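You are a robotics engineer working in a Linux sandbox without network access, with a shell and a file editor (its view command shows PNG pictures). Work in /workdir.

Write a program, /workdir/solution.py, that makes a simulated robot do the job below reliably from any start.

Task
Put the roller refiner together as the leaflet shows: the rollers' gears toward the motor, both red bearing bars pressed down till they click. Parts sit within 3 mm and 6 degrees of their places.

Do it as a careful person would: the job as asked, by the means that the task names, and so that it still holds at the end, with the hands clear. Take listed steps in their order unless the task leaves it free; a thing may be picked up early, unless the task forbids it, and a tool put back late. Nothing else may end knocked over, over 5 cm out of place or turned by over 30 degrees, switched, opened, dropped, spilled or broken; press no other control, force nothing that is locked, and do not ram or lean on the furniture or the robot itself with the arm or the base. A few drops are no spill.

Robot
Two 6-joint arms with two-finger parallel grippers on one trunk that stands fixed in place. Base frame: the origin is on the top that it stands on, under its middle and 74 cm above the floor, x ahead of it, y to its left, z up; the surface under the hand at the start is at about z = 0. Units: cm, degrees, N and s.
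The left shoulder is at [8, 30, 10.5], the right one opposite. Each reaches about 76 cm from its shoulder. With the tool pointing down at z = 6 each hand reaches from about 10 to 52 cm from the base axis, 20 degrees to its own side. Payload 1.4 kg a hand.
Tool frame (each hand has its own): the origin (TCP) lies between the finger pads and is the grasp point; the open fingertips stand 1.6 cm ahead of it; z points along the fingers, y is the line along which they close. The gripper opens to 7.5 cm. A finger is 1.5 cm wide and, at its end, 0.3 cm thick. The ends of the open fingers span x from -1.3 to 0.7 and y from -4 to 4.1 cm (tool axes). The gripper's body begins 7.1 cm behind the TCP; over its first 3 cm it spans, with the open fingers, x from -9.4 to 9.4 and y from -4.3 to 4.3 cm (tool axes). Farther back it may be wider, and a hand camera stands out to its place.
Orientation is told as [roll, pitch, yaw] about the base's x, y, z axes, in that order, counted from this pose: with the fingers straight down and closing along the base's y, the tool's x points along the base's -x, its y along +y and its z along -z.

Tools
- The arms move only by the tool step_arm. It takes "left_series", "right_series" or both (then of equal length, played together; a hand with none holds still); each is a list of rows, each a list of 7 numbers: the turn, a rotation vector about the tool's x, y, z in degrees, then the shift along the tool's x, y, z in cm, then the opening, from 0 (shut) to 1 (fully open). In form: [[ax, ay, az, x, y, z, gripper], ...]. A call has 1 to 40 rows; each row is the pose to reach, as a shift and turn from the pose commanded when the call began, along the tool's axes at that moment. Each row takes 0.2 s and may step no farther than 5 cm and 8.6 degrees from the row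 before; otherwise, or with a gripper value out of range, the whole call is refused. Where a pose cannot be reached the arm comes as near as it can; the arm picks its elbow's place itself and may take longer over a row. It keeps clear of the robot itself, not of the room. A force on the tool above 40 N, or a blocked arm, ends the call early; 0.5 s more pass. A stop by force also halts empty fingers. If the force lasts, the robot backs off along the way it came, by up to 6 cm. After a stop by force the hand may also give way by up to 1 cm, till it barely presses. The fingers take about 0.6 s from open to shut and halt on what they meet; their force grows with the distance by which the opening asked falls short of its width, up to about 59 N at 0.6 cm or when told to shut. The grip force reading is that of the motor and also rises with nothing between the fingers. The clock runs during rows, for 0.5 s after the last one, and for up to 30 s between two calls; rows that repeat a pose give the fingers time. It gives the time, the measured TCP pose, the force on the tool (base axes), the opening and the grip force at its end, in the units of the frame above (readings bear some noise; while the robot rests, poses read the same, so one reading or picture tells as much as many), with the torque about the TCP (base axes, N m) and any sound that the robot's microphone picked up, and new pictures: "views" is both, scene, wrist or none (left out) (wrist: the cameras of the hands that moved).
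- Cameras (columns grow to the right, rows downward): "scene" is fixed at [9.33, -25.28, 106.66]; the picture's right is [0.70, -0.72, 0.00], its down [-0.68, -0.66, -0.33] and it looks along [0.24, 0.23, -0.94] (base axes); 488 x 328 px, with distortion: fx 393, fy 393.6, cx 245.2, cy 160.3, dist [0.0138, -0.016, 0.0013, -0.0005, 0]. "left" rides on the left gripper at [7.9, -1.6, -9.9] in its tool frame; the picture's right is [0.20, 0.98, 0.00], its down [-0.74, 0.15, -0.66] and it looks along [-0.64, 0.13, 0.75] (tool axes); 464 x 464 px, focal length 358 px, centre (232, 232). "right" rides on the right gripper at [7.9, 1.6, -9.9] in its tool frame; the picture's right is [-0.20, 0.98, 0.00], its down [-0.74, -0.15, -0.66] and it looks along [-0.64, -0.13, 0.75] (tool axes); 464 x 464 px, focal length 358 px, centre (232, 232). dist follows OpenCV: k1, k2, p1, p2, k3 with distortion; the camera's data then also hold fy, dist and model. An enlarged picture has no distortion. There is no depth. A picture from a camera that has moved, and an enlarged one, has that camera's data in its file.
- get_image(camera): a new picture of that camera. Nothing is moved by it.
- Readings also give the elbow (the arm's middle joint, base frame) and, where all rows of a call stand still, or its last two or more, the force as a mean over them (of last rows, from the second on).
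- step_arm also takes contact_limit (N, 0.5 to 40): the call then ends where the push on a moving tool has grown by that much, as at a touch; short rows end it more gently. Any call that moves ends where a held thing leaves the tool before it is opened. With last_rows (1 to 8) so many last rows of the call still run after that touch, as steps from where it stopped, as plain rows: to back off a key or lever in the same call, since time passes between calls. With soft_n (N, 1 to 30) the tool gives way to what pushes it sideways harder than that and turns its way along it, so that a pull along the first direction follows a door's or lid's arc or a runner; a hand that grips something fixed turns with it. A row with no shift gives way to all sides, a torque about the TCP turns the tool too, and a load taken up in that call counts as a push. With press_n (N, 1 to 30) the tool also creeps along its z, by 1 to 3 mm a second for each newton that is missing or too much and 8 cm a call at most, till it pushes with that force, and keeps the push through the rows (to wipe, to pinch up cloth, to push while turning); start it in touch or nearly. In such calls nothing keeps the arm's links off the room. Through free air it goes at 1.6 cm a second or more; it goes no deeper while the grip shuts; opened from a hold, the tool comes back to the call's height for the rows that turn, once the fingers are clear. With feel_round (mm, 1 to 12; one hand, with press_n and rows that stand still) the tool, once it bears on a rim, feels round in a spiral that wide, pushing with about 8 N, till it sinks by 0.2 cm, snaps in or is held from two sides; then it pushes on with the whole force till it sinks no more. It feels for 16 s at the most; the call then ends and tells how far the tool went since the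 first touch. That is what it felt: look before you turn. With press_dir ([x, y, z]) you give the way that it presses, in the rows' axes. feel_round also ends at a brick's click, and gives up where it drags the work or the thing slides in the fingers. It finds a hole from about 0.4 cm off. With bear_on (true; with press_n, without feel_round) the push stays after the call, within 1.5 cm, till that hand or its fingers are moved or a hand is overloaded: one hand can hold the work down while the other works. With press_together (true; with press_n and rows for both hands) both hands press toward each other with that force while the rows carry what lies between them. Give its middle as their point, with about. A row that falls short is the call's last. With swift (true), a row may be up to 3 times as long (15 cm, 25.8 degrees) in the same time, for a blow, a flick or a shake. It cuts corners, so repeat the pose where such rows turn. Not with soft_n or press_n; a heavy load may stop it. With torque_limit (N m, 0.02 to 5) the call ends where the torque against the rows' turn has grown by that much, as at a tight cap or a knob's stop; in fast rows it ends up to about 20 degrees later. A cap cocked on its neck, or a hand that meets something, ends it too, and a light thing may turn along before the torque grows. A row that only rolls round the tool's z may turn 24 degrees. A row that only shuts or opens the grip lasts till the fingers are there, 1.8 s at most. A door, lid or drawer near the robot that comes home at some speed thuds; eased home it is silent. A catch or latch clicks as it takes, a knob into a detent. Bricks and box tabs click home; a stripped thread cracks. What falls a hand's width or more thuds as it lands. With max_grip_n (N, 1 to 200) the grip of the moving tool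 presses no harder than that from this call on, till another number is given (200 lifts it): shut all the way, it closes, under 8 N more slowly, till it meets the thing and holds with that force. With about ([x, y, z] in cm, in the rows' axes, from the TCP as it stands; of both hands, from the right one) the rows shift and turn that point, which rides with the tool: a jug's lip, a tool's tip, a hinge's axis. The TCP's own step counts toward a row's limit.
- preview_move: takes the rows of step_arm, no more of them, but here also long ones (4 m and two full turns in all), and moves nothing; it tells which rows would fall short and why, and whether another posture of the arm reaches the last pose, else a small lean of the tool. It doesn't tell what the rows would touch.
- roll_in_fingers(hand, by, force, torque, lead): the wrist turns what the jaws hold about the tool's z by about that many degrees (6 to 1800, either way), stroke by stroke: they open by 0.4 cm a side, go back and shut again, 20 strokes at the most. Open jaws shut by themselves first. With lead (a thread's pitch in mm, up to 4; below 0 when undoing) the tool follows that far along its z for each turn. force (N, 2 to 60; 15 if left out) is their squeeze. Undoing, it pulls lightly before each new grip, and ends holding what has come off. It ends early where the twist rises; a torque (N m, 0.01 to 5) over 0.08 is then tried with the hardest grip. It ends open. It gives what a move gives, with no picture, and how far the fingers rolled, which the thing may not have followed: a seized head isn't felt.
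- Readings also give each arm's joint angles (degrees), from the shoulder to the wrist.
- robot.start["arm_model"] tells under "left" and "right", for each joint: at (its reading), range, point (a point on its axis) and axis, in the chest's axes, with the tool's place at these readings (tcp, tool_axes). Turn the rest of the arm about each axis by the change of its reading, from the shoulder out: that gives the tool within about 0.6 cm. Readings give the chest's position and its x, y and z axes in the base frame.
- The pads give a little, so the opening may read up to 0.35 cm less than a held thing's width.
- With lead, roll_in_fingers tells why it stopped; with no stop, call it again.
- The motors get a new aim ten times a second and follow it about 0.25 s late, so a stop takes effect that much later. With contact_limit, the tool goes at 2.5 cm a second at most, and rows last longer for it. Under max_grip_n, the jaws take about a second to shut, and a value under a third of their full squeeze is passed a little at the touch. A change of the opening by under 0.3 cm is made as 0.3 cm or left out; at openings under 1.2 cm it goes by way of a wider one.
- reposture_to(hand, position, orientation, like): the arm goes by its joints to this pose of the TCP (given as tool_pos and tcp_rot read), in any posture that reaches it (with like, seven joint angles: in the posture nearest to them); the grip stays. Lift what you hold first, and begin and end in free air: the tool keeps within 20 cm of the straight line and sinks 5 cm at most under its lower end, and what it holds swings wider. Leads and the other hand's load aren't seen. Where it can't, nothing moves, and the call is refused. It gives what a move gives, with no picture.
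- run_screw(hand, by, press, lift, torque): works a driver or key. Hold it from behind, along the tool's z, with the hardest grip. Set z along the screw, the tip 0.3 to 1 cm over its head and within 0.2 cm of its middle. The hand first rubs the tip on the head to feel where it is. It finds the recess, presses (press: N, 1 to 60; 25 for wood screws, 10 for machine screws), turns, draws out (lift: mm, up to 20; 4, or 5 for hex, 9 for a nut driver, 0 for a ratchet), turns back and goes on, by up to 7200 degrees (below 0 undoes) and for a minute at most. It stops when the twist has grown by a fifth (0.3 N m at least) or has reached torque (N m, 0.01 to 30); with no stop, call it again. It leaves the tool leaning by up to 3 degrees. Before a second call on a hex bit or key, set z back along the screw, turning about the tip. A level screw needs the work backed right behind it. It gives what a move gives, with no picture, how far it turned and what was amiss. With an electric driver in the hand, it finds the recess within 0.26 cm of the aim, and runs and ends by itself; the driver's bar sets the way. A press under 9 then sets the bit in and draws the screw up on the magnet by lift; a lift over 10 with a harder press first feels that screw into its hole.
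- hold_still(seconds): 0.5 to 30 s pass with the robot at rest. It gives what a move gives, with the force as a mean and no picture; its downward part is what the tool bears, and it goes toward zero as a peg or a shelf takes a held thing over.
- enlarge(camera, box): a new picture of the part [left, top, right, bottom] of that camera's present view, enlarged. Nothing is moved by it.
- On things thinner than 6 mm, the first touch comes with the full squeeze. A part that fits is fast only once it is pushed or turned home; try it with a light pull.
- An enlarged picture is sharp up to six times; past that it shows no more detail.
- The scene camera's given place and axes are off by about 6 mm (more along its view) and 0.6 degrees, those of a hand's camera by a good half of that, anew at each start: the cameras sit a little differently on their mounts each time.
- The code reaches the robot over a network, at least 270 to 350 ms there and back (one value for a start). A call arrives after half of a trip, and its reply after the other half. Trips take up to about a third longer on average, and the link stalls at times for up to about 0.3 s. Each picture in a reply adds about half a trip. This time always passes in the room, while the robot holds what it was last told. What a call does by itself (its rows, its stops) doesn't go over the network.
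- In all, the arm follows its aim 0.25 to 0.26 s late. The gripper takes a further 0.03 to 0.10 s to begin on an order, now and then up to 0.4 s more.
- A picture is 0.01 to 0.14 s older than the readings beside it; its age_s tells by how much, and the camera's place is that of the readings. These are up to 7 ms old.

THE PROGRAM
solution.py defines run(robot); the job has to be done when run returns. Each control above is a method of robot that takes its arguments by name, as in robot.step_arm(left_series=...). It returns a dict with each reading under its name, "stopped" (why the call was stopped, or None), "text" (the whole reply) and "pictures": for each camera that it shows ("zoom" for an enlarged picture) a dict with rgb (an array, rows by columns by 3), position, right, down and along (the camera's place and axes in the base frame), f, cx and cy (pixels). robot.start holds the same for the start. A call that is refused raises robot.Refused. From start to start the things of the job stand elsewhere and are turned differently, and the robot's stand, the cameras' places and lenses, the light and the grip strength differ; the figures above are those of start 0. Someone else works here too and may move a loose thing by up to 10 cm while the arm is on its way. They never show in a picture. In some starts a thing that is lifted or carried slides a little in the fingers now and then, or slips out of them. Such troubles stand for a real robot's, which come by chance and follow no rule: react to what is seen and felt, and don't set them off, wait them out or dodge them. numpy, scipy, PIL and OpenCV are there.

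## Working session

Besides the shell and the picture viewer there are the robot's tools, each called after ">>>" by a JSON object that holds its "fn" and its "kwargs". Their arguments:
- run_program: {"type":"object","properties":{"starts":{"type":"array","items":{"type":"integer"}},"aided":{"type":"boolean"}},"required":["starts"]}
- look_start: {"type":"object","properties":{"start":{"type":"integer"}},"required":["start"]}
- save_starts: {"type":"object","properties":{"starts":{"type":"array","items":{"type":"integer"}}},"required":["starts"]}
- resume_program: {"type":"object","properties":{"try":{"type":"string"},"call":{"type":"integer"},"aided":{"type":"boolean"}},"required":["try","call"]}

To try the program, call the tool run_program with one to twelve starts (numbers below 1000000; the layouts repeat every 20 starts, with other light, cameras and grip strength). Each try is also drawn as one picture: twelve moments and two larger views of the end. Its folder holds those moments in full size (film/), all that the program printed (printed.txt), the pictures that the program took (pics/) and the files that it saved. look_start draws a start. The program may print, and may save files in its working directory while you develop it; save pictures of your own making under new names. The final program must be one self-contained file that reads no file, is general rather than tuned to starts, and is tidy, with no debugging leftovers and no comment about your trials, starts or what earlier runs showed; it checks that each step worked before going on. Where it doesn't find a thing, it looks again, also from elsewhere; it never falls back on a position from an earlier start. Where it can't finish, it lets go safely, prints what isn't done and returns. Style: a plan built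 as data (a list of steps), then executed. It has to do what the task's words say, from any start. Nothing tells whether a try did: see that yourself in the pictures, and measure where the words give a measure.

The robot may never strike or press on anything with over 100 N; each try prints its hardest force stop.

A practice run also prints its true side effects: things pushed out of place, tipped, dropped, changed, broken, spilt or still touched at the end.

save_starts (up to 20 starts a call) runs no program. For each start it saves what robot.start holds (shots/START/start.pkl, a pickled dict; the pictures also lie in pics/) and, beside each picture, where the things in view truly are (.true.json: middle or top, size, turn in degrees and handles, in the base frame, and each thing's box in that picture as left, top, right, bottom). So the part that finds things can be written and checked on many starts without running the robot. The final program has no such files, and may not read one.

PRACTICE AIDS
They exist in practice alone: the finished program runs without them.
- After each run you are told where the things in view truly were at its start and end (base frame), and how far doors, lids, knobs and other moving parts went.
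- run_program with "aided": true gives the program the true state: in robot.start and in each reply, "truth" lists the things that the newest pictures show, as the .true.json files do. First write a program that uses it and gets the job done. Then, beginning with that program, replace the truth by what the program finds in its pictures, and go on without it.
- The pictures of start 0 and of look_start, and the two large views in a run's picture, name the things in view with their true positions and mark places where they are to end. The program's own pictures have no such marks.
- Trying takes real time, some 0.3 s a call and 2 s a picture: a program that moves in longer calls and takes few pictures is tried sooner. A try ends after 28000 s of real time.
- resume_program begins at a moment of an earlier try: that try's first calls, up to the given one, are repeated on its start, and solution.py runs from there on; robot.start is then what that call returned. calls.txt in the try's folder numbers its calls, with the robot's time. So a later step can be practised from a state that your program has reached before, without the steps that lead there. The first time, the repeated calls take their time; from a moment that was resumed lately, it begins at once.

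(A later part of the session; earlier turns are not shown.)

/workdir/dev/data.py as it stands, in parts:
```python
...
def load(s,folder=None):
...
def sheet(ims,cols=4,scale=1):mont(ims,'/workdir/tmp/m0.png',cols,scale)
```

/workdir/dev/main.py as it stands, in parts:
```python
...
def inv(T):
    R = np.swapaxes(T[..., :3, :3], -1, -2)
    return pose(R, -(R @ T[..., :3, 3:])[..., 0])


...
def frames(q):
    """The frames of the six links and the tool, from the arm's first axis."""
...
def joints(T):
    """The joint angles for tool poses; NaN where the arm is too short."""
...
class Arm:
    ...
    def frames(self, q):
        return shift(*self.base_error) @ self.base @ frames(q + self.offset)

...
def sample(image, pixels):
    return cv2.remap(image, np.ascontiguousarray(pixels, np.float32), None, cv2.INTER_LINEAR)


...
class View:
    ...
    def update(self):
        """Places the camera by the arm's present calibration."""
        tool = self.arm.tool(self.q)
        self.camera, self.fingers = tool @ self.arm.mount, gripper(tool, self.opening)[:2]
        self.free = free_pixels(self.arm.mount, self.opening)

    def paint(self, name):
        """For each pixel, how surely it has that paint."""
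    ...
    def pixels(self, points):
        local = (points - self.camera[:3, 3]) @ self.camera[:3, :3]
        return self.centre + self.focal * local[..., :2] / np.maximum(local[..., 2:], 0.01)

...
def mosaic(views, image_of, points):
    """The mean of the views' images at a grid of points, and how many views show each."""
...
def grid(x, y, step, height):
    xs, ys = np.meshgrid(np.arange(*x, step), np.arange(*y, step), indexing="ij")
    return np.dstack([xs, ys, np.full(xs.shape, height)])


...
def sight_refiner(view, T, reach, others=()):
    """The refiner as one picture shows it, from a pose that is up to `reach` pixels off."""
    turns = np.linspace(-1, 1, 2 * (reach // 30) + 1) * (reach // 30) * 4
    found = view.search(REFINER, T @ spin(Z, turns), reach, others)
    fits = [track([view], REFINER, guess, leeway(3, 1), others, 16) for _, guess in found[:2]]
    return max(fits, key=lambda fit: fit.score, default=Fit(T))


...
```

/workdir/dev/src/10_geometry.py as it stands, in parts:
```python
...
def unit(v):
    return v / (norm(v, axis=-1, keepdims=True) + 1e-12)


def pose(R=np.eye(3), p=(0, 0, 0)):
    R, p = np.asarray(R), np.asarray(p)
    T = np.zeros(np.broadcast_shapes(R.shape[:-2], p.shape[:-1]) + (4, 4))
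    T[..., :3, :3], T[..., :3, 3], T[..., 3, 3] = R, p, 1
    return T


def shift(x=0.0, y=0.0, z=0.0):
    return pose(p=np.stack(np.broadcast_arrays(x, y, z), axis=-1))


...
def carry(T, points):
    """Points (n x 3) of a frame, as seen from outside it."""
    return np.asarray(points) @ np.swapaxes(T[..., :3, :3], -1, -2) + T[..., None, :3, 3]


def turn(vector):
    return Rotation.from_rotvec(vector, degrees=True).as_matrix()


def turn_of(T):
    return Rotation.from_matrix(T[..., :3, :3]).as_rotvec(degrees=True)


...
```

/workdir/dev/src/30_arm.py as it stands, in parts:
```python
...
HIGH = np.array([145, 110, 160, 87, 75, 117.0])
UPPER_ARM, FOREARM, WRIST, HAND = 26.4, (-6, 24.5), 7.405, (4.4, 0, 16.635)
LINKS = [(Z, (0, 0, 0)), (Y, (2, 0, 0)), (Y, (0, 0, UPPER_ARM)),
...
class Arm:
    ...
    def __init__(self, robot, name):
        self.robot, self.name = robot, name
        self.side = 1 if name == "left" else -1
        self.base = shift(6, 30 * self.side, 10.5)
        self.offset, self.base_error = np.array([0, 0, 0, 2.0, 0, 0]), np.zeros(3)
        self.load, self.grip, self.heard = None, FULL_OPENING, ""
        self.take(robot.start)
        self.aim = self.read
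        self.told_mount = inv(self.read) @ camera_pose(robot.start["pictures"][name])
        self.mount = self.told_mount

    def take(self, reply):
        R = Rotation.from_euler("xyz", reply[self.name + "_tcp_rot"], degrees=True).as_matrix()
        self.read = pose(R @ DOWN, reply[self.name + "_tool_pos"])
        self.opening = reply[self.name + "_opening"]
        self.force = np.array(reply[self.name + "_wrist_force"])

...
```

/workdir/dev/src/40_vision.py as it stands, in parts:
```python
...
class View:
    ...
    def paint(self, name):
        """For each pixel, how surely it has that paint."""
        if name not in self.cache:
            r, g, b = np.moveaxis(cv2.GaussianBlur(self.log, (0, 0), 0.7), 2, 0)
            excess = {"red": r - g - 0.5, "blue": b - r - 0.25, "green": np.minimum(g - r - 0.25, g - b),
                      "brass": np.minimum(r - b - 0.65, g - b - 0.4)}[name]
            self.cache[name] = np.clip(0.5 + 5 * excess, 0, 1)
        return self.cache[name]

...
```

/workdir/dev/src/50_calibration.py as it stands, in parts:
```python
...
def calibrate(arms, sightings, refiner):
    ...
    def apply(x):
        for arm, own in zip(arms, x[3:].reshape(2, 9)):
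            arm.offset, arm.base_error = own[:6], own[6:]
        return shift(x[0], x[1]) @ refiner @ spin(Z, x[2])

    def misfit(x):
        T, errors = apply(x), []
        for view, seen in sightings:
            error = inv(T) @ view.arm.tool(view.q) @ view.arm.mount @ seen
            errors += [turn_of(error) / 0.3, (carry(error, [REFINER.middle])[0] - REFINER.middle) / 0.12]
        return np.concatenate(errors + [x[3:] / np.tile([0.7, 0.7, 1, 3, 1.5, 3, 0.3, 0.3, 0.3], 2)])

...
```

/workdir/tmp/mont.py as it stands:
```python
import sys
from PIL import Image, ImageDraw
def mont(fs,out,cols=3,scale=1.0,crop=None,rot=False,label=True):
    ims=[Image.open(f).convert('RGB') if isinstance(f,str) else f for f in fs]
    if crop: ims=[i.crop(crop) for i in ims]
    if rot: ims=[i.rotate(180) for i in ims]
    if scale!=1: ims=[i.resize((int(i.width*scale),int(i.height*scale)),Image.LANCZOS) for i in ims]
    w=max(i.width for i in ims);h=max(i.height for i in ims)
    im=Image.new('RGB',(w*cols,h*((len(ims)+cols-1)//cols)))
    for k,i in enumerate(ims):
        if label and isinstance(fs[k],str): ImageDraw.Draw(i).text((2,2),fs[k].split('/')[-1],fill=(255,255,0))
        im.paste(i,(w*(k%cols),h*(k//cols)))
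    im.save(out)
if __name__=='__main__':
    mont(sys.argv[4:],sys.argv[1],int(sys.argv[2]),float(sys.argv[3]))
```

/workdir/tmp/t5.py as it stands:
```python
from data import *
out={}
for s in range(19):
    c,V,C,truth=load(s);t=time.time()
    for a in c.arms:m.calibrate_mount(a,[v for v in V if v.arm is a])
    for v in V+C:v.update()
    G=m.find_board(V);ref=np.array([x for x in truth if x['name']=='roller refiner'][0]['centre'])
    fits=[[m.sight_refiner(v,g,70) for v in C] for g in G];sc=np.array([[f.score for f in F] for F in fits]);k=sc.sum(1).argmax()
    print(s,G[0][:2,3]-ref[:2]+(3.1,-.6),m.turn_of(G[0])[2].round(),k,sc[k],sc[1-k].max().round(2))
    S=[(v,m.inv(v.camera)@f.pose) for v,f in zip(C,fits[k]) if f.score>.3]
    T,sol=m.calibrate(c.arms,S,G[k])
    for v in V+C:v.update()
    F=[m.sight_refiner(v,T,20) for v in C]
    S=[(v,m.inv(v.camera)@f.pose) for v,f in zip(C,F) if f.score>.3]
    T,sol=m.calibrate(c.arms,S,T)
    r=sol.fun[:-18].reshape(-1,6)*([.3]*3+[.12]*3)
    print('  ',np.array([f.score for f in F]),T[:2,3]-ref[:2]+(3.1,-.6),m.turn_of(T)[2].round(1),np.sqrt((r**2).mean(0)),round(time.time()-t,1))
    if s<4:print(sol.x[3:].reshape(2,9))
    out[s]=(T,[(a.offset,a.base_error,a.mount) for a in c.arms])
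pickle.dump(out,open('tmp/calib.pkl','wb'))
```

```bash
cd /workdir; cat > tmp/t6.py <<'E'
from data import *
for s in range(19):
    c,V,C,truth=load(s)
    ref=np.array([x for x in truth if x['name']=='roller refiner'][0]['centre'])
    o=[]
    for name,pts in (('board',ref*[1,1,0]+[[-7,14,.9],[-3,-15,.9],[9,-14,.9],[-3,20,.9],[-3,28,.9]]),('table',np.array([[12,y,0] for y in (-55,-50,0,10,42)]))):
        A=[]
        for v in V:
            p=v.pixels(pts);k=m.sample(v.free,p[None])[0]>.9
            A+=list(m.sample(cv2.blur(v.log,(5,5)),p[None])[0][k])
        A=np.array(A);o+=[np.percentile(A[:,1]-A[:,0],[20,50,80]),np.percentile(A[:,1]-A[:,2],[20,50,80]),np.exp(np.median(A[:,1])).round()-20]
    print(s,*o)
E
./py tmp/t6.py
```

```text
0 [0.18 0.3  0.32] [0.06 0.09 0.1 ] 90.0 [-0.06 -0.04 -0.01] [0.04 0.07 0.09] 171.0
1 [0.28 0.31 0.32] [0.13 0.13 0.13] 104.0 [-0.05 -0.04 -0.03] [0.07 0.08 0.09] 166.0
2 [0.26 0.29 0.3 ] [0.13 0.14 0.15] 79.0 [-0.05 -0.03 -0.03] [0.04 0.12 0.12] 142.0
3 [0.28 0.31 0.33] [0.12 0.12 0.12] 83.0 [-0.04 -0.04 -0.03] [0.08 0.1  0.11] 143.0
4 [0.24 0.29 0.3 ] [0.12 0.13 0.14] 94.0 [-0.11 -0.11 -0.05] [0.1  0.14 0.14] 156.0
5 [0.24 0.28 0.29] [0.09 0.12 0.12] 83.0 [-0.07 -0.03 -0.02] [0.06 0.07 0.08] 139.0
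6 [0.2  0.24 0.29] [0.09 0.1  0.15] 82.0 [-0.09 -0.06 -0.02] [0.06 0.09 0.12] 155.0
7 [-0.04  0.25  0.29] [0.05 0.09 0.13] 72.0 [-0.08 -0.03 -0.03] [0.06 0.06 0.1 ] 139.0
8 [0.25 0.26 0.29] [0.1  0.14 0.14] 81.0 [-0.07 -0.03 -0.03] [0.07 0.08 0.1 ] 142.0
9 [0.32 0.35 0.36] [0.05 0.05 0.07] 80.0 [-0.    0.    0.02] [0.01 0.05 0.05] 149.0
10 [0.22 0.26 0.27] [0.09 0.12 0.13] 72.0 [-0.08 -0.07 -0.06] [0.08 0.09 0.1 ] 135.0
11 [0.22 0.26 0.27] [0.17 0.17 0.18] 94.0 [-0.12 -0.12 -0.08] [0.13 0.14 0.15] 165.0
12 [0.13 0.27 0.29] [0.07 0.1  0.11] 86.0 [-0.07 -0.05 -0.03] [0.04 0.05 0.07] 133.0
13 [0.29 0.33 0.33] [-0.02  0.13  0.13] 104.0 [-0.04 -0.04 -0.01] [-0.08 -0.07  0.07] 168.0
14 [0.27 0.29 0.31] [0.09 0.09 0.1 ] 73.0 [-0.05 -0.04 -0.02] [-0.02  0.04  0.05] 114.0
15 [0.24 0.27 0.29] [0.08 0.1  0.11] 56.0 [-0.06 -0.06 -0.05] [0.07 0.08 0.09] 122.0
16 [0.31 0.34 0.36] [0.09 0.11 0.12] 104.0 [-0.01  0.02  0.03] [0.02 0.05 0.06] 187.0
17 [0.02 0.21 0.25] [0.09 0.13 0.14] 68.0 [-0.12 -0.07 -0.07] [0.08 0.08 0.09] 130.0
18 [0.27 0.28 0.29] [0.1  0.11 0.12] 98.0 [-0.05 -0.05 -0.05] [0.05 0.06 0.06] 180.0
```

```bash
cd /workdir; sed -i 's/np.minimum(g - r - 0.25, g - b)/np.minimum(g - r - 0.13, g - b + 0.1)/' dev/src/40_vision.py; sed -i 's/if s<4:print/if s in(7,) or abs(m.turn_of(T)[2])>1.2:print/; s/    print(s,G.*/    print(s,G[0][:2,3]-ref[:2]+(3.1,-.6),m.turn_of(G[0])[2].round(),k,sc[k].min().round(2),sc[1-k].max().round(2),end="")/; s/np.array(\[f.score for f in F\]),T/round(min(f.score for f in F),2),T/' tmp/t5.py; ./py tmp/t5.py
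```

```text
0 [-1.26 -0.42] -2.0 0 0.34 0.15   0.34 [0.05 0.63] 0.7 [0.37 0.37 0.12 0.13 0.24 0.15] 3.2
1 [-0.26  0.58] -2.0 0 0.34 0.16   0.33 [0.06 0.68] 0.8 [0.18 0.19 0.22 0.12 0.12 0.07] 3.6
2 [-1.3  0.5] 0.0 0 0.12 0.34   0.35 [ 0.83 -0.37] -0.3 [0.22 0.32 0.23 0.08 0.08 0.11] 3.3
3 [-0.26 -0.42] -2.0 0 0.29 0.13   0.3 [-0.13 -0.28] -0.2 [0.18 0.19 0.17 0.14 0.09 0.1 ] 3.2
4 [-0.33  0.42] 2.0 0 0.12 0.12   0.31 [-0.77 -0.58] -0.9 [0.13 0.18 0.19 0.11 0.07 0.06] 3.6
5 [-0.26 -0.42] -2.0 0 0.31 0.13   0.31 [-0.58  0.46] 0.4 [0.16 0.22 0.18 0.13 0.14 0.07] 3.3
6 [-0.26  0.58] -2.0 0 0.28 0.11   0.28 [0.05 0.04] -0.1 [0.2  0.35 0.19 0.14 0.1  0.12] 3.3
7 [-1.33 -0.58] 2.0 0 0.1 0.14   0.33 [ 0.82 -1.6 ] -2.8 [0.2  0.26 0.19 0.12 0.12 0.09] 3.6
[[-1.9   0.37 -0.77 -4.92  1.05  0.28 -0.38 -0.13 -0.15]
 [-3.54 -0.11  0.08  2.64 -0.6  -3.07  0.38  0.13 -0.16]]
8 [-1.3  0.5] 0.0 0 0.23 0.28   0.34 [0.61 0.02] -0.2 [0.24 0.27 0.2  0.11 0.12 0.08] 3.2
9 [-0.33  0.42] 2.0 0 0.33 0.14   0.33 [-0.41 -0.45] -0.4 [0.26 0.24 0.3  0.15 0.11 0.13] 3.7
10 [-1.33 -0.58] 2.0 0 0.31 0.13   0.31 [0.75 0.06] -0.6 [0.2  0.15 0.16 0.11 0.08 0.09] 3.8
11 [-0.26  0.58] -2.0 0 0.32 0.15   0.31 [-0.21  0.36] 0.8 [0.3  0.43 0.18 0.14 0.1  0.09] 3.5
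12 [-1.26 -0.42] -2.0 0 0.3 0.17   0.3 [1.07 0.19] 0.7 [0.25 0.39 0.16 0.08 0.08 0.09] 3.4
13 [-0.26  1.58] -2.0 0 0.16 0.15   0.28 [0.53 0.77] 1.3 [0.28 0.2  0.18 0.11 0.12 0.1 ] 3.5
[[ 2.36  0.2   0.95  1.92  1.97  2.74  0.33  0.04  0.09]
 [ 1.1   0.31 -0.21 -2.37 -0.12  0.05 -0.33 -0.04  0.03]]
14 [-0.26 -1.42] -2.0 0 0.3 0.14   0.3 [-1.4  -0.23] -1.1 [0.29 0.34 0.1  0.06 0.08 0.09] 3.7
15 [-0.26 -0.42] -2.0 0 0.13 0.12   0.36 [-1.4  -0.18] -0.1 [0.27 0.37 0.22 0.19 0.13 0.11] 3.6
16 [-1.3  0.5] 0.0 0 0.24 0.21   0.35 [ 0.48 -0.13] -0.5 [0.23 0.23 0.15 0.12 0.12 0.11] 3.3
17 [-1.26 -1.42] -2.0 0 0.08 0.23   0.3 [2.06 0.41] 0.2 [0.25 0.13 0.18 0.12 0.12 0.08] 3.4
18 [-0.33  0.42] 2.0 0 0.36 0.21   0.36 [-0.13 -0.85] -1.1 [0.16 0.22 0.21 0.15 0.1  0.1 ] 3.5
```

```bash
cd /workdir; cat > tmp/t7.py <<'E'
from data import *
cal=pickle.load(open('tmp/calib.pkl','rb'));D={}
for s in range(19):
    c,V,C,truth=load(s);T,A=cal[s]
    for a,x in zip(c.arms,A):a.offset,a.base_error,a.mount=x
    ref=np.array([x for x in truth if x['name']=='roller refiner'][0]['centre']);W=m.shift(ref[0]-3.1,ref[1]+.6,.9)
    for v in V+C:v.update()
    for a in c.arms:
        S=[(v,m.sight_refiner(v,T,20)) for v in V+C if v.arm is a];S=[(v.q,W@m.inv(f.pose)@v.camera,f) for v,f in S if f.score>.27 and f.length>1200]
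        D[s,a.name]=(a.base,a.mount,W,[(q,X) for q,X,f in S])
pickle.dump(D,open('tmp/sight.pkl','wb'))
E
./py tmp/t7.py; cat > tmp/t8.py <<'E'
from data import *
D=pickle.load(open('tmp/sight.pkl','rb'));P=[]
for (s,h),(base,mount,W,S) in D.items():
    q=np.array([a for a,b in S]);X=np.array([b for a,b in S])
    def res(x):
        C=m.shift(*x[6:9])@base@m.frames(q+x[:6])[:,-1]@m.pose(m.turn(x[9:12]))@mount
        E=m.inv(W)@C@m.inv(X)@W
        return np.r_[np.c_[m.turn_of(E)/.2,(m.carry(E,[[0,0,5]])[:,0]-[0,0,5])/.08].ravel(),x/np.repeat([4,2,.3],[6,3,3])]
    r=m.least_squares(res,np.zeros(12),loss='soft_l1');e=r.fun[:-12].reshape(-1,6)*([.2]*3+[.08]*3);P.append(r.x)
    print(s,h[0],len(q),r.x,np.sqrt((e**2).mean(0)))
print(np.mean(P,0),np.std(P,0))
E
./py tmp/t8.py
```

```text
0 l 11 [-0.71  0.27 -0.68  2.38 -3.64  2.33  0.64 -0.65 -0.29  0.2   0.27  0.04] [0.38 0.65 0.14 0.12 0.12 0.18]
0 r 7 [ 0.08 -0.34  1.25 -1.51  1.29 -0.74 -0.35  0.17  0.38 -0.34  0.48 -0.57] [0.5  0.28 0.25 0.18 0.09 0.12]
1 l 6 [ 0.59  0.15  0.25  2.61  1.58  2.88  0.74 -0.09 -0.23 -0.12  0.21 -0.1 ] [0.28 0.38 0.16 0.13 0.09 0.1 ]
1 r 8 [-0.62  0.08  0.24 -0.42 -2.12  1.95 -0.38 -0.53  0.15 -0.05 -0.04 -0.25] [0.38 0.32 0.1  0.13 0.09 0.12]
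2 l 6 [-0.11  0.19 -0.18 -2.3   0.06  0.84 -1.17  0.25 -0.09  0.03  0.09  0.3 ] [0.13 0.18 0.21 0.07 0.05 0.11]
2 r 8 [-0.82 -0.08 -0.95 -0.08 -0.65 -0.69 -0.64  0.28 -0.37 -0.02  0.31 -0.1 ] [0.48 1.18 0.41 0.09 0.19 0.17]
3 l 8 [ 0.4   0.34  0.08  1.12 -0.28 -1.46  0.1   0.02 -0.03  0.02 -0.15  0.55] [0.26 0.29 0.12 0.15 0.03 0.11]
3 r 8 [-0.3  -0.36  0.3   1.28  0.71 -3.    0.33  0.47 -0.2   0.15 -0.14  0.31] [0.32 0.22 0.14 0.12 0.11 0.09]
4 l 10 [ 0.25  0.06  0.14  1.36  0.29  1.37  0.3   0.08 -0.09 -0.16 -0.04  0.1 ] [0.17 0.25 0.12 0.14 0.09 0.08]
4 r 9 [ 0.35 -0.08  0.14  4.45  2.87  2.19  1.49  0.28 -0.3  -0.03  0.08  0.15] [0.34 0.26 0.21 0.14 0.08 0.08]
5 l 8 [ 0.04  0.04 -0.59  3.11 -0.67  4.45  0.83 -0.29 -0.4   0.14  0.03  0.81] [0.09 0.19 0.13 0.12 0.05 0.05]
5 r 7 [-0.5  -0.14 -0.01  1.3  -0.88  1.94  0.4  -0.08 -0.18  0.09  0.25  0.07] [0.16 0.26 0.23 0.14 0.15 0.12]
6 l 9 [ 0.47  0.14  0.96 -0.03  0.81 -3.11  0.12  0.12  0.22 -0.13  0.17 -0.14] [0.29 0.55 0.14 0.09 0.11 0.21]
6 r 9 [-0.68  0.08  0.12  1.2  -1.2   0.18  0.34 -0.23 -0.11 -0.35  0.16 -0.39] [0.91 0.47 0.23 0.18 0.06 0.15]
7 l 8 [ 0.65  0.28 -0.83 -4.92  0.94 -0.37 -2.64  0.05 -0.14  0.18  0.13  0.38] [0.27 0.21 0.15 0.14 0.06 0.14]
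7 r 8 [-0.82 -0.28  0.38  2.42 -0.5  -2.98  0.87  0.4  -0.12 -0.02  0.2  -0.01] [0.27 0.25 0.21 0.18 0.13 0.07]
8 l 8 [ 0.88 -0.07  0.76 -1.17  1.34  0.66 -0.62 -0.07  0.19  0.06 -0.14 -0.  ] [0.19 0.17 0.14 0.07 0.09 0.05]
8 r 7 [-0.18  0.27  1.27 -2.3  -0.29 -2.17 -0.71 -0.15  0.57  0.26 -0.14 -0.13] [0.22 1.36 0.19 0.19 0.11 0.15]
9 l 10 [ 0.86 -0.12  1.25  0.53  1.32 -0.06  0.42 -0.05  0.19 -0.21 -0.07  0.01] [0.52 0.55 0.19 0.15 0.16 0.24]
9 r 7 [ 0.08  0.09  0.28  2.55  2.56 -2.43  0.65  0.52 -0.07 -0.16 -0.07 -0.13] [0.35 0.33 0.18 0.12 0.12 0.04]
10 l 7 [ 0.25  0.18  0.44 -2.79 -2.49  4.1  -1.38 -0.73  0.41  0.02  0.    0.25] [0.19 0.17 0.14 0.12 0.09 0.07]
10 r 9 [-0.47 -0.38  0.39  0.26 -0.45  0.86 -0.12  0.09 -0.05  0.11 -0.14  0.34] [0.25 0.25 0.25 0.16 0.1  0.09]
11 l 10 [ 0.47  0.02  1.15  3.02 -0.69  0.63  1.31 -0.14  0.2   0.17 -0.14  0.15] [0.5  0.48 0.12 0.17 0.12 0.17]
11 r 7 [-0.43  0.2   0.96 -1.19  0.25 -1.38 -0.63  0.34  0.57  0.17  0.25  0.12] [0.36 0.24 0.17 0.06 0.11 0.11]
12 l 9 [ 0.18  0.02  1.   -1.94 -1.   -0.98 -0.88 -0.14  0.36 -0.1  -0.1   0.01] [0.32 0.38 0.16 0.1  0.12 0.11]
12 r 9 [-0.69  0.22  0.63 -2.36 -0.96  0.33 -1.1  -0.06  0.38 -0.16 -0.04  0.06] [0.4  0.48 0.16 0.1  0.16 0.11]
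13 l 8 [ 0.85  0.08  1.68  1.3   2.07  2.53  0.72  0.11  0.32 -0.05 -0.08  0.01] [0.19 0.21 0.15 0.11 0.12 0.05]
13 r 8 [-0.03  0.05  0.   -2.34  0.1   0.29 -1.31 -0.08  0.04 -0.11 -0.26  0.05] [0.33 0.34 0.15 0.11 0.07 0.13]
14 l 5 [ 0.12  0.35  0.29  0.89 -0.68  1.7  -0.1  -0.25 -0.12 -0.24  0.23 -0.02] [0.28 0.16 0.17 0.14 0.05 0.08]
14 r 9 [-0.63 -0.29 -0.55  5.73 -1.91  0.22  1.89 -0.32 -0.71  0.06  0.23 -0.21] [0.27 0.27 0.13 0.11 0.12 0.07]
15 l 8 [ 0.11  0.17 -1.03  4.52 -0.45  0.46  1.32 -0.13 -0.87 -0.05  0.23  0.22] [0.33 0.27 0.17 0.09 0.08 0.07]
15 r 7 [-0.13 -0.13 -0.31  4.41  1.57 -2.51  1.48  0.41 -0.51 -0.33  0.41 -0.46] [0.51 0.14 0.23 0.15 0.04 0.15]
16 l 5 [-0.02 -0.07  0.62 -2.72 -1.62  2.06 -1.27 -0.38  0.21 -0.22  0.24 -0.07] [0.2  0.2  0.1  0.06 0.08 0.08]
16 r 9 [-0.03  0.13 -1.27  0.98  0.65 -0.33 -0.07  0.05 -0.47 -0.05  0.23 -0.32] [0.29 0.32 0.1  0.05 0.08 0.08]
17 l 9 [ 0.17  0.18 -0.12 -2.98 -0.19 -1.42 -1.63  0.03  0.17 -0.28 -0.01 -0.1 ] [0.3  0.22 0.16 0.1  0.12 0.09]
17 r 7 [ 0.45 -0.02  0.78 -5.57  0.19  2.98 -2.34 -0.71  0.5  -0.05 -0.11 -0.13] [0.33 0.3  0.14 0.11 0.08 0.13]
18 l 9 [ 0.73 -0.05  1.55 -1.73  1.11 -1.24 -0.54  0.26  0.53  0.03 -0.09  0.31] [0.28 0.38 0.13 0.09 0.11 0.12]
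18 r 7 [-0.14 -0.74  1.41  2.8   1.12 -0.61  1.39  0.5  -0.11  0.25  0.06  0.42] [0.31 0.31 0.2  0.13 0.07 0.14]
[ 0.02  0.01  0.31  0.31  0.    0.25 -0.07 -0.02 -0.   -0.03  0.07  0.04] [0.49 0.23 0.74 2.64 1.37 1.93 1.07 0.32 0.35 0.16 0.18 0.27]
```

```bash
cd /workdir; cat > tmp/t8.py <<'E'
from data import *
D=pickle.load(open('tmp/sight.pkl','rb'))
q0=m.joints(m.pose(m.DOWN,(33.7,0,1.5)));print(q0)
for mode in ('ref','tcp','ref+grav'):
  P=[];cost=[]
  for (s,h),(base,mount,W,S) in D.items():
    q=np.array([a for a,b in S]);X=np.array([b for a,b in S])
    def res(x):
        if mode!='tcp':
            comp=m.frames(q0)[-1,:3,3]-m.frames(q0+x[:6])[-1,:3,3]
            F=m.frames(q);r=np.hypot(F[:,4,0,3],F[:,4,1,3])/30-1
            dq=x[:6]+np.outer(r,[0,x[12],x[13],0,0,0])*(mode=='ref+grav')
            C=m.shift(*(comp+x[6:9]))@base@m.frames(q+dq)[:,-1]
        else:
            C=m.frames(q+x[:6])[:,-1];C[:,:3,3]=m.frames(q+x[:6]*[1,1,1,0,0,0])[:,-1,:3,3];C=m.shift(*x[6:9])@base@C
        E=m.inv(W)@C@m.pose(m.turn(x[9:12]))@mount@m.inv(X)@W
        return np.r_[np.c_[m.turn_of(E)/.2,(m.carry(E,[[0,0,5]])[:,0]-[0,0,5])/.08].ravel(),x/np.repeat([4,2,.3,1],[6,3,3,2])]
    r=m.least_squares(res,np.zeros(14),loss='soft_l1');P.append(r.x);cost.append(r.cost)
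  P=np.array(P)
  print(mode,np.mean(cost));print(P[::2].mean(0),P[1::2].mean(0),P[::2].std(0),P[1::2].std(0),sep='\n')
E
./py tmp/t8.py
```

```text
[ 0.   24.44 75.91 79.66 -0.    0.  ]
ref 30.44592601130084
[ 0.33  0.11  0.35  0.01 -0.11  0.81 -0.33  0.18 -0.13 -0.04  0.04  0.14  0.    0.  ]
[-0.29 -0.09  0.26  0.62  0.12 -0.31 -0.3  -0.16 -0.   -0.03  0.09 -0.06  0.    0.  ]
[0.39 0.14 0.79 2.51 1.41 1.94 0.13 0.12 0.11 0.15 0.15 0.24 0.   0.  ]
[0.37 0.25 0.71 2.76 1.32 1.76 0.12 0.12 0.1  0.18 0.21 0.26 0.   0.  ]
tcp 47.04340002243515
[ 0.25  0.34  0.61 -0.52 -0.27  0.91 -0.14 -0.09  0.34 -0.09  0.06  0.    0.    0.  ]
[-0.22 -0.25  0.89  0.14  0.27 -0.34  0.08  0.04  0.16 -0.04  0.11 -0.    0.    0.  ]
[0.39 0.9  2.63 1.2  1.48 2.01 0.95 0.18 1.01 0.16 0.14 0.01 0.   0.  ]
[0.43 1.07 2.85 1.33 1.43 1.77 1.03 0.28 0.96 0.22 0.2  0.01 0.   0.  ]
ref+grav 29.622522337704186
[ 0.32  0.07  0.37  0.03 -0.12  0.81 -0.34  0.17 -0.12 -0.05  0.04  0.14  0.11 -0.04]
[-0.26 -0.12  0.37  0.54  0.14 -0.26 -0.3  -0.14  0.   -0.04  0.09 -0.08  0.06 -0.01]
[0.38 0.25 0.87 2.56 1.42 1.96 0.13 0.12 0.11 0.14 0.14 0.24 0.36 0.32]
[0.37 0.24 0.96 2.79 1.32 1.74 0.12 0.11 0.1  0.17 0.21 0.28 0.24 0.32]
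```

```bash
cd /workdir; python3 - <<'E'
p='/workdir/dev/src/50_calibration.py';s=open(p).read()
s=s.replace("arm.offset, arm.base_error = own[:6], own[6:]","arm.set_errors(own[:6], own[6:])")
s=s.replace("np.tile([0.7, 0.7, 1, 3, 1.5, 3, 0.3, 0.3, 0.3], 2)","np.tile([0.5, 0.3, 0.8, 3, 2, 2.5, 0.2, 0.2, 0.15], 2)")
open(p,'w').write(s)
p='/workdir/dev/src/30_arm.py';s=open(p).read()
s=s.replace("self.offset, self.base_error = np.array([0, 0, 0, 2.0, 0, 0]), np.zeros(3)","self.set_errors(np.zeros(6), np.zeros(3))")
s=s.replace('''    def take(self''','''    def set_errors(self, offset, rest):
        """Joint offsets. The readings hide what they do to the tool's place at home, but for a rest."""
        self.offset = offset
        self.base_error = rest + (frames(HOME) - frames(HOME + offset))[-1, :3, 3]

    def take(self''')
s=s.replace("UPPER_ARM, FOREARM, WRIST, HAND =","HOME = np.array([0, 24.4, 75.9, 79.7, 0, 0])\nUPPER_ARM, FOREARM, WRIST, HAND =")
open(p,'w').write(s)
E
sed -i 's/if s in(7,) or abs(m.turn_of(T)\[2\])>1.2:print/if 0:print/' tmp/t5.py; ./py tmp/t5.py
```

```text
0 [-0.3  0.5] 0.0 0 0.34 0.13   0.34 [0.31 0.09] 0.1 [0.33 0.38 0.13 0.13 0.23 0.15] 3.4
1 [0.74 0.58] -2.0 0 0.34 0.12   0.33 [0.38 0.1 ] -0.0 [0.17 0.21 0.21 0.14 0.1  0.07] 3.4
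2 [-0.3  0.5] 0.0 0 0.35 0.14   0.35 [ 0.21 -0.11] 0.2 [0.2  0.33 0.23 0.07 0.08 0.13] 3.4
3 [0.74 0.58] -2.0 0 0.3 0.11   0.3 [ 0.36 -0.04] -0.1 [0.19 0.19 0.17 0.15 0.08 0.11] 3.7
4 [1.67 0.42] 2.0 0 0.12 0.13   0.31 [ 0.45 -0.01] -0.1 [0.13 0.18 0.19 0.12 0.06 0.06] 4.5
5 [ 0.74 -0.42] -2.0 0 0.31 0.13   0.31 [ 0.22 -0.16] 0.0 [0.14 0.22 0.18 0.12 0.14 0.08] 3.8
6 [0.74 0.58] -2.0 0 0.29 0.12   0.28 [0.45 0.23] -0.1 [0.22 0.35 0.19 0.14 0.08 0.12] 3.4
7 [-0.33 -1.58] 2.0 0 0.32 0.13   0.31 [ 0.26 -0.02] -0.1 [0.19 0.25 0.18 0.12 0.12 0.11] 3.6
8 [-0.3  0.5] 0.0 0 0.34 0.12   0.34 [0.31 0.08] -0.4 [0.23 0.3  0.2  0.11 0.12 0.08] 3.0
9 [0.67 0.42] 2.0 0 0.33 0.13   0.33 [0.56 0.17] -0.0 [0.23 0.24 0.31 0.15 0.11 0.15] 3.8
10 [-0.33 -0.58] 2.0 0 0.32 0.13   0.31 [ 0.41 -0.19] 0.1 [0.19 0.14 0.17 0.11 0.08 0.09] 3.3
11 [0.74 0.58] -2.0 0 0.2 0.14   0.31 [ 0.6  -0.19] -0.3 [0.31 0.43 0.17 0.14 0.1  0.1 ] 3.4
12 [ 0.74 -0.42] -2.0 0 0.3 0.11   0.3 [ 0.43 -0.03] 0.5 [0.25 0.39 0.16 0.09 0.08 0.1 ] 3.3
13 [0.74 1.58] -2.0 0 0.28 0.1   0.28 [0.48 0.05] -0.2 [0.28 0.21 0.18 0.13 0.12 0.1 ] 3.6
14 [ 1.74 -1.42] -2.0 0 0.08 0.1   0.3 [0.32 0.04] 0.1 [0.27 0.35 0.1  0.06 0.08 0.11] 3.7
15 [ 1.74 -0.42] -2.0 0 0.1 0.17   0.36 [0.26 0.12] -0.0 [0.25 0.37 0.21 0.18 0.13 0.11] 3.6
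16 [-0.33  0.42] 2.0 0 0.35 0.13   0.35 [0.12 0.05] -0.0 [0.21 0.24 0.16 0.12 0.11 0.11] 3.3
17 [-0.26 -0.42] -2.0 0 0.29 0.16   0.29 [0.34 0.09] -0.1 [0.22 0.15 0.15 0.12 0.12 0.08] 3.5
18 [0.67 0.42] 2.0 0 0.36 0.14   0.36 [ 0.44 -0.11] -0.0 [0.16 0.22 0.21 0.17 0.09 0.1 ] 3.4
```

```bash
cd /workdir; cat >> dev/data.py <<'E'
def loadc(s):
    c,V,C,truth=load(s);T,A=pickle.load(open('/workdir/tmp/calib.pkl','rb'))[s];c.refiner=T
    for a,x in zip(c.arms,A):a.offset,a.base_error,a.mount=x
    for v in V+C:v.update()
    return c,V,C,truth
E
cat > tmp/t9.py <<'E'
from data import *
ims=[]
for s in (1,6,11,13,14,16):
    c,V,C,truth=loadc(s);G=m.grid((-2,62),(-70,46),.2,1.5)[::-1,::-1]
    rgb=np.dstack([m.mosaic(V,lambda v:v.rgb[...,k].astype(np.float32),G)[0] for k in range(3)])
    def cool(v):
        L=cv2.GaussianBlur(v.log,(0,0),1);d=L[...,2]-L[...,0];ok=(v.free>0)&(v.paint('green')<.1)&(L[...,1]>np.log(100))
        return np.clip((d-np.median(d[ok]))*8,-1,1)*(1-v.paint('green'))
    b=m.mosaic(V,cool,G)[0];P=[m.mosaic(V,lambda v:v.paint(n),G)[0] for n in('red','brass','blue')]
    ims+=[Image.fromarray(rgb.astype(np.uint8)),Image.fromarray((b*127+128).astype(np.uint8)),Image.fromarray((np.dstack(P)*255).astype(np.uint8))]
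sheet(ims,3)
E
./py tmp/t9.py
```

```text
(no output)
```

View /workdir/tmp/m0.png

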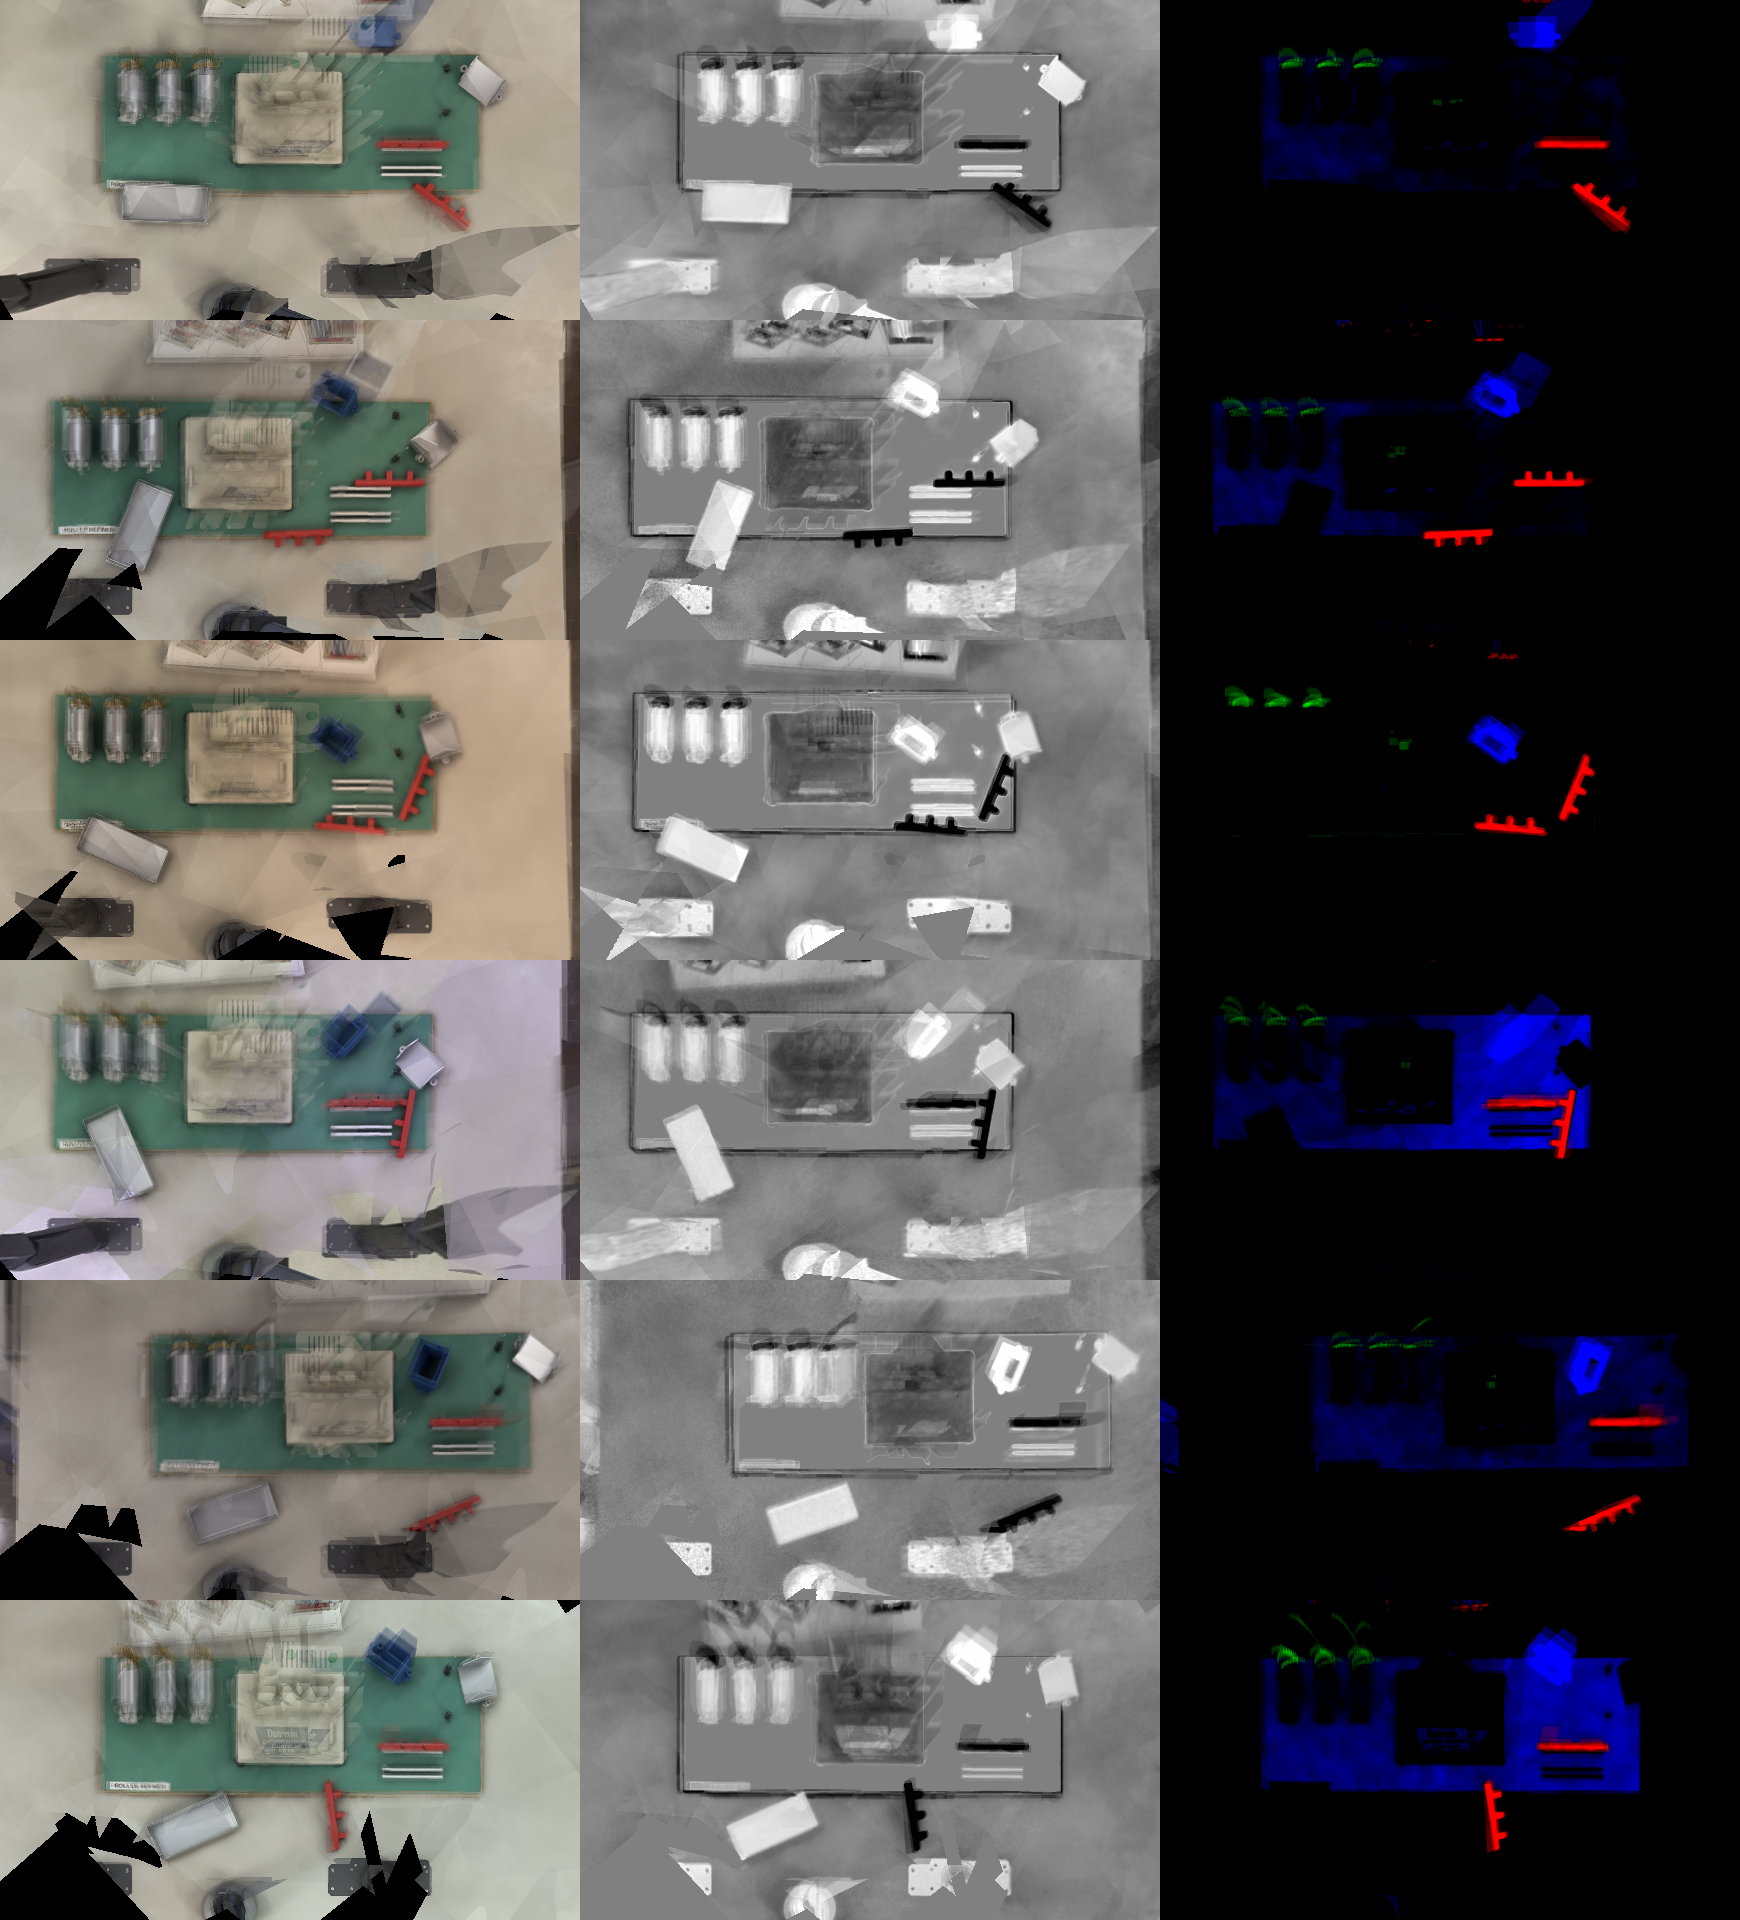

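```bash
cd /workdir; cat > tmp/t10.py <<'E'
from data import *
R={}
for s in range(19):
    c,V,C,truth=loadc(s)
    cen=lambda n:np.array([x['centre'] for x in truth if x['name']==n])
    ref=cen('roller refiner')[0]
    for v in V+C:
        L=cv2.blur(np.log(v.rgb.astype(np.float32)+2),(3,3));mask=cv2.erode((v.free==0).astype(np.uint8),np.ones((19,19)))>0;mask[380:]=0;mask[:,:12]=0;mask[:,-12:]=0;mask[:150]=0
        w=np.log(v.rgb[mask].mean(0)+2)
        for name,pts in (('board',ref*[1,1,0]+[[-3,-15,.9],[-3,28,.9]]),('table',np.array([[14,y,0] for y in (-60,-55,42)])),('pan',cen('drip pan')),('chute',cen('take-off chute')),('roller',cen('refiner roller')+(0,0,1)),('gear',cen('refiner roller')+(5.8,0,1.9)),('hopper',cen('feed hopper')+(0,0,2)),('bar',cen('bearing bar')),('cream',ref[None]+(-3,0,-4))):
            if not len(pts):continue
            p=v.pixels(pts);k=(m.sample(v.free,p[None])[0]>.9)&(m.unit(v.camera[:3,3]-pts)[:,2]>.8)
            for x in m.sample(L,p[None])[0][k]:R.setdefault(name,[]).append(np.r_[x[0]-x[1],x[2]-x[1],x[2]-x[0],(x-w)[0]-(x-w)[1],(x-w)[2]-(x-w)[1],(x-w)[2]-(x-w)[0],(x-w)[1]])
for n,A in R.items():print(n,len(A));print(np.percentile(A,[3,15,50,85,97],axis=0))
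E
./py tmp/t10.py
```

```text
board 184
[[-0.45 -0.21  0.05 -0.44 -0.14  0.24 -0.05]
 [-0.4  -0.18  0.14 -0.42 -0.13  0.26  0.33]
 [-0.36 -0.14  0.22 -0.39 -0.11  0.28  0.53]
 [-0.31 -0.11  0.28 -0.38 -0.1   0.31  0.63]
 [-0.27  0.02  0.38 -0.36 -0.08  0.33  0.7 ]]
pan 63
[[-0.04 -0.06 -0.15 -0.05  0.01  0.    0.72]
 [-0.01 -0.02 -0.07 -0.03  0.01  0.01  0.79]
 [ 0.02  0.   -0.01 -0.02  0.04  0.05  1.06]
 [ 0.05  0.02  0.03 -0.    0.05  0.09  1.35]
 [ 0.08  0.05  0.09  0.01  0.07  0.12  1.5 ]]
roller 190
[[-0.04 -0.02 -0.12 -0.03  0.02  0.01  0.53]
 [-0.01 -0.01 -0.06 -0.02  0.03  0.02  0.63]
 [ 0.02  0.01 -0.01 -0.01  0.04  0.05  0.74]
 [ 0.06  0.04  0.03  0.    0.06  0.08  0.92]
 [ 0.11  0.07  0.1   0.01  0.08  0.11  1.11]]
gear 167
[[-0.36 -1.43 -1.85 -0.38 -1.37 -1.69 -0.19]
 [-0.09 -0.85 -1.16 -0.07 -0.82 -1.11  0.09]
 [ 0.19 -0.56 -0.76  0.17 -0.54 -0.71  0.31]
 [ 0.31 -0.17 -0.13  0.27 -0.17 -0.09  0.66]
 [ 0.43 -0.08  0.19  0.33 -0.06  0.24  0.83]]
bar 126
[[ 0.54 -0.19 -1.37  0.54 -0.12 -1.23 -0.38]
 [ 0.85 -0.14 -1.26  0.81 -0.09 -1.19 -0.22]
 [ 1.05 -0.09 -1.13  1.02 -0.06 -1.07 -0.06]
 [ 1.15 -0.04 -0.9   1.1  -0.03 -0.85  0.09]
 [ 1.21  0.09 -0.59  1.14 -0.   -0.58  0.24]]
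table 83
[[-0.03 -0.17 -0.3  -0.02 -0.08 -0.1   1.06]
 [ 0.01 -0.13 -0.19 -0.   -0.07 -0.08  1.12]
 [ 0.05 -0.09 -0.15  0.01 -0.05 -0.05  1.2 ]
 [ 0.08 -0.06 -0.07  0.02 -0.04 -0.04  1.29]
 [ 0.13 -0.01 -0.    0.02 -0.03 -0.02  1.35]]
cream 171
[[-0.01 -0.2  -0.33  0.   -0.14 -0.19  0.62]
 [ 0.04 -0.17 -0.29  0.02 -0.13 -0.17  0.73]
 [ 0.07 -0.14 -0.21  0.03 -0.11 -0.14  0.87]
 [ 0.11 -0.1  -0.14  0.05 -0.08 -0.1   1.01]
 [ 0.15 -0.05 -0.06  0.05 -0.07 -0.07  1.17]]
chute 45
[[-0.06 -0.07 -0.17 -0.03 -0.   -0.    0.76]
 [-0.   -0.06 -0.12 -0.02  0.01  0.01  0.83]
 [ 0.03 -0.01 -0.04 -0.01  0.02  0.03  1.  ]
 [ 0.07  0.02  0.05 -0.    0.03  0.05  1.2 ]
 [ 0.1   0.15  0.12  0.    0.05  0.07  1.37]]
hopper 46
[[-0.86 -0.07  0.29 -0.88 -0.02  0.45 -1.75]
 [-0.74  0.03  0.55 -0.75  0.06  0.65 -1.54]
 [-0.56  0.57  1.08 -0.6   0.55  1.08 -1.05]
 [-0.46  0.73  1.43 -0.5   0.75  1.49 -0.76]
 [-0.27  0.83  1.61 -0.33  0.83  1.63 -0.09]]
```

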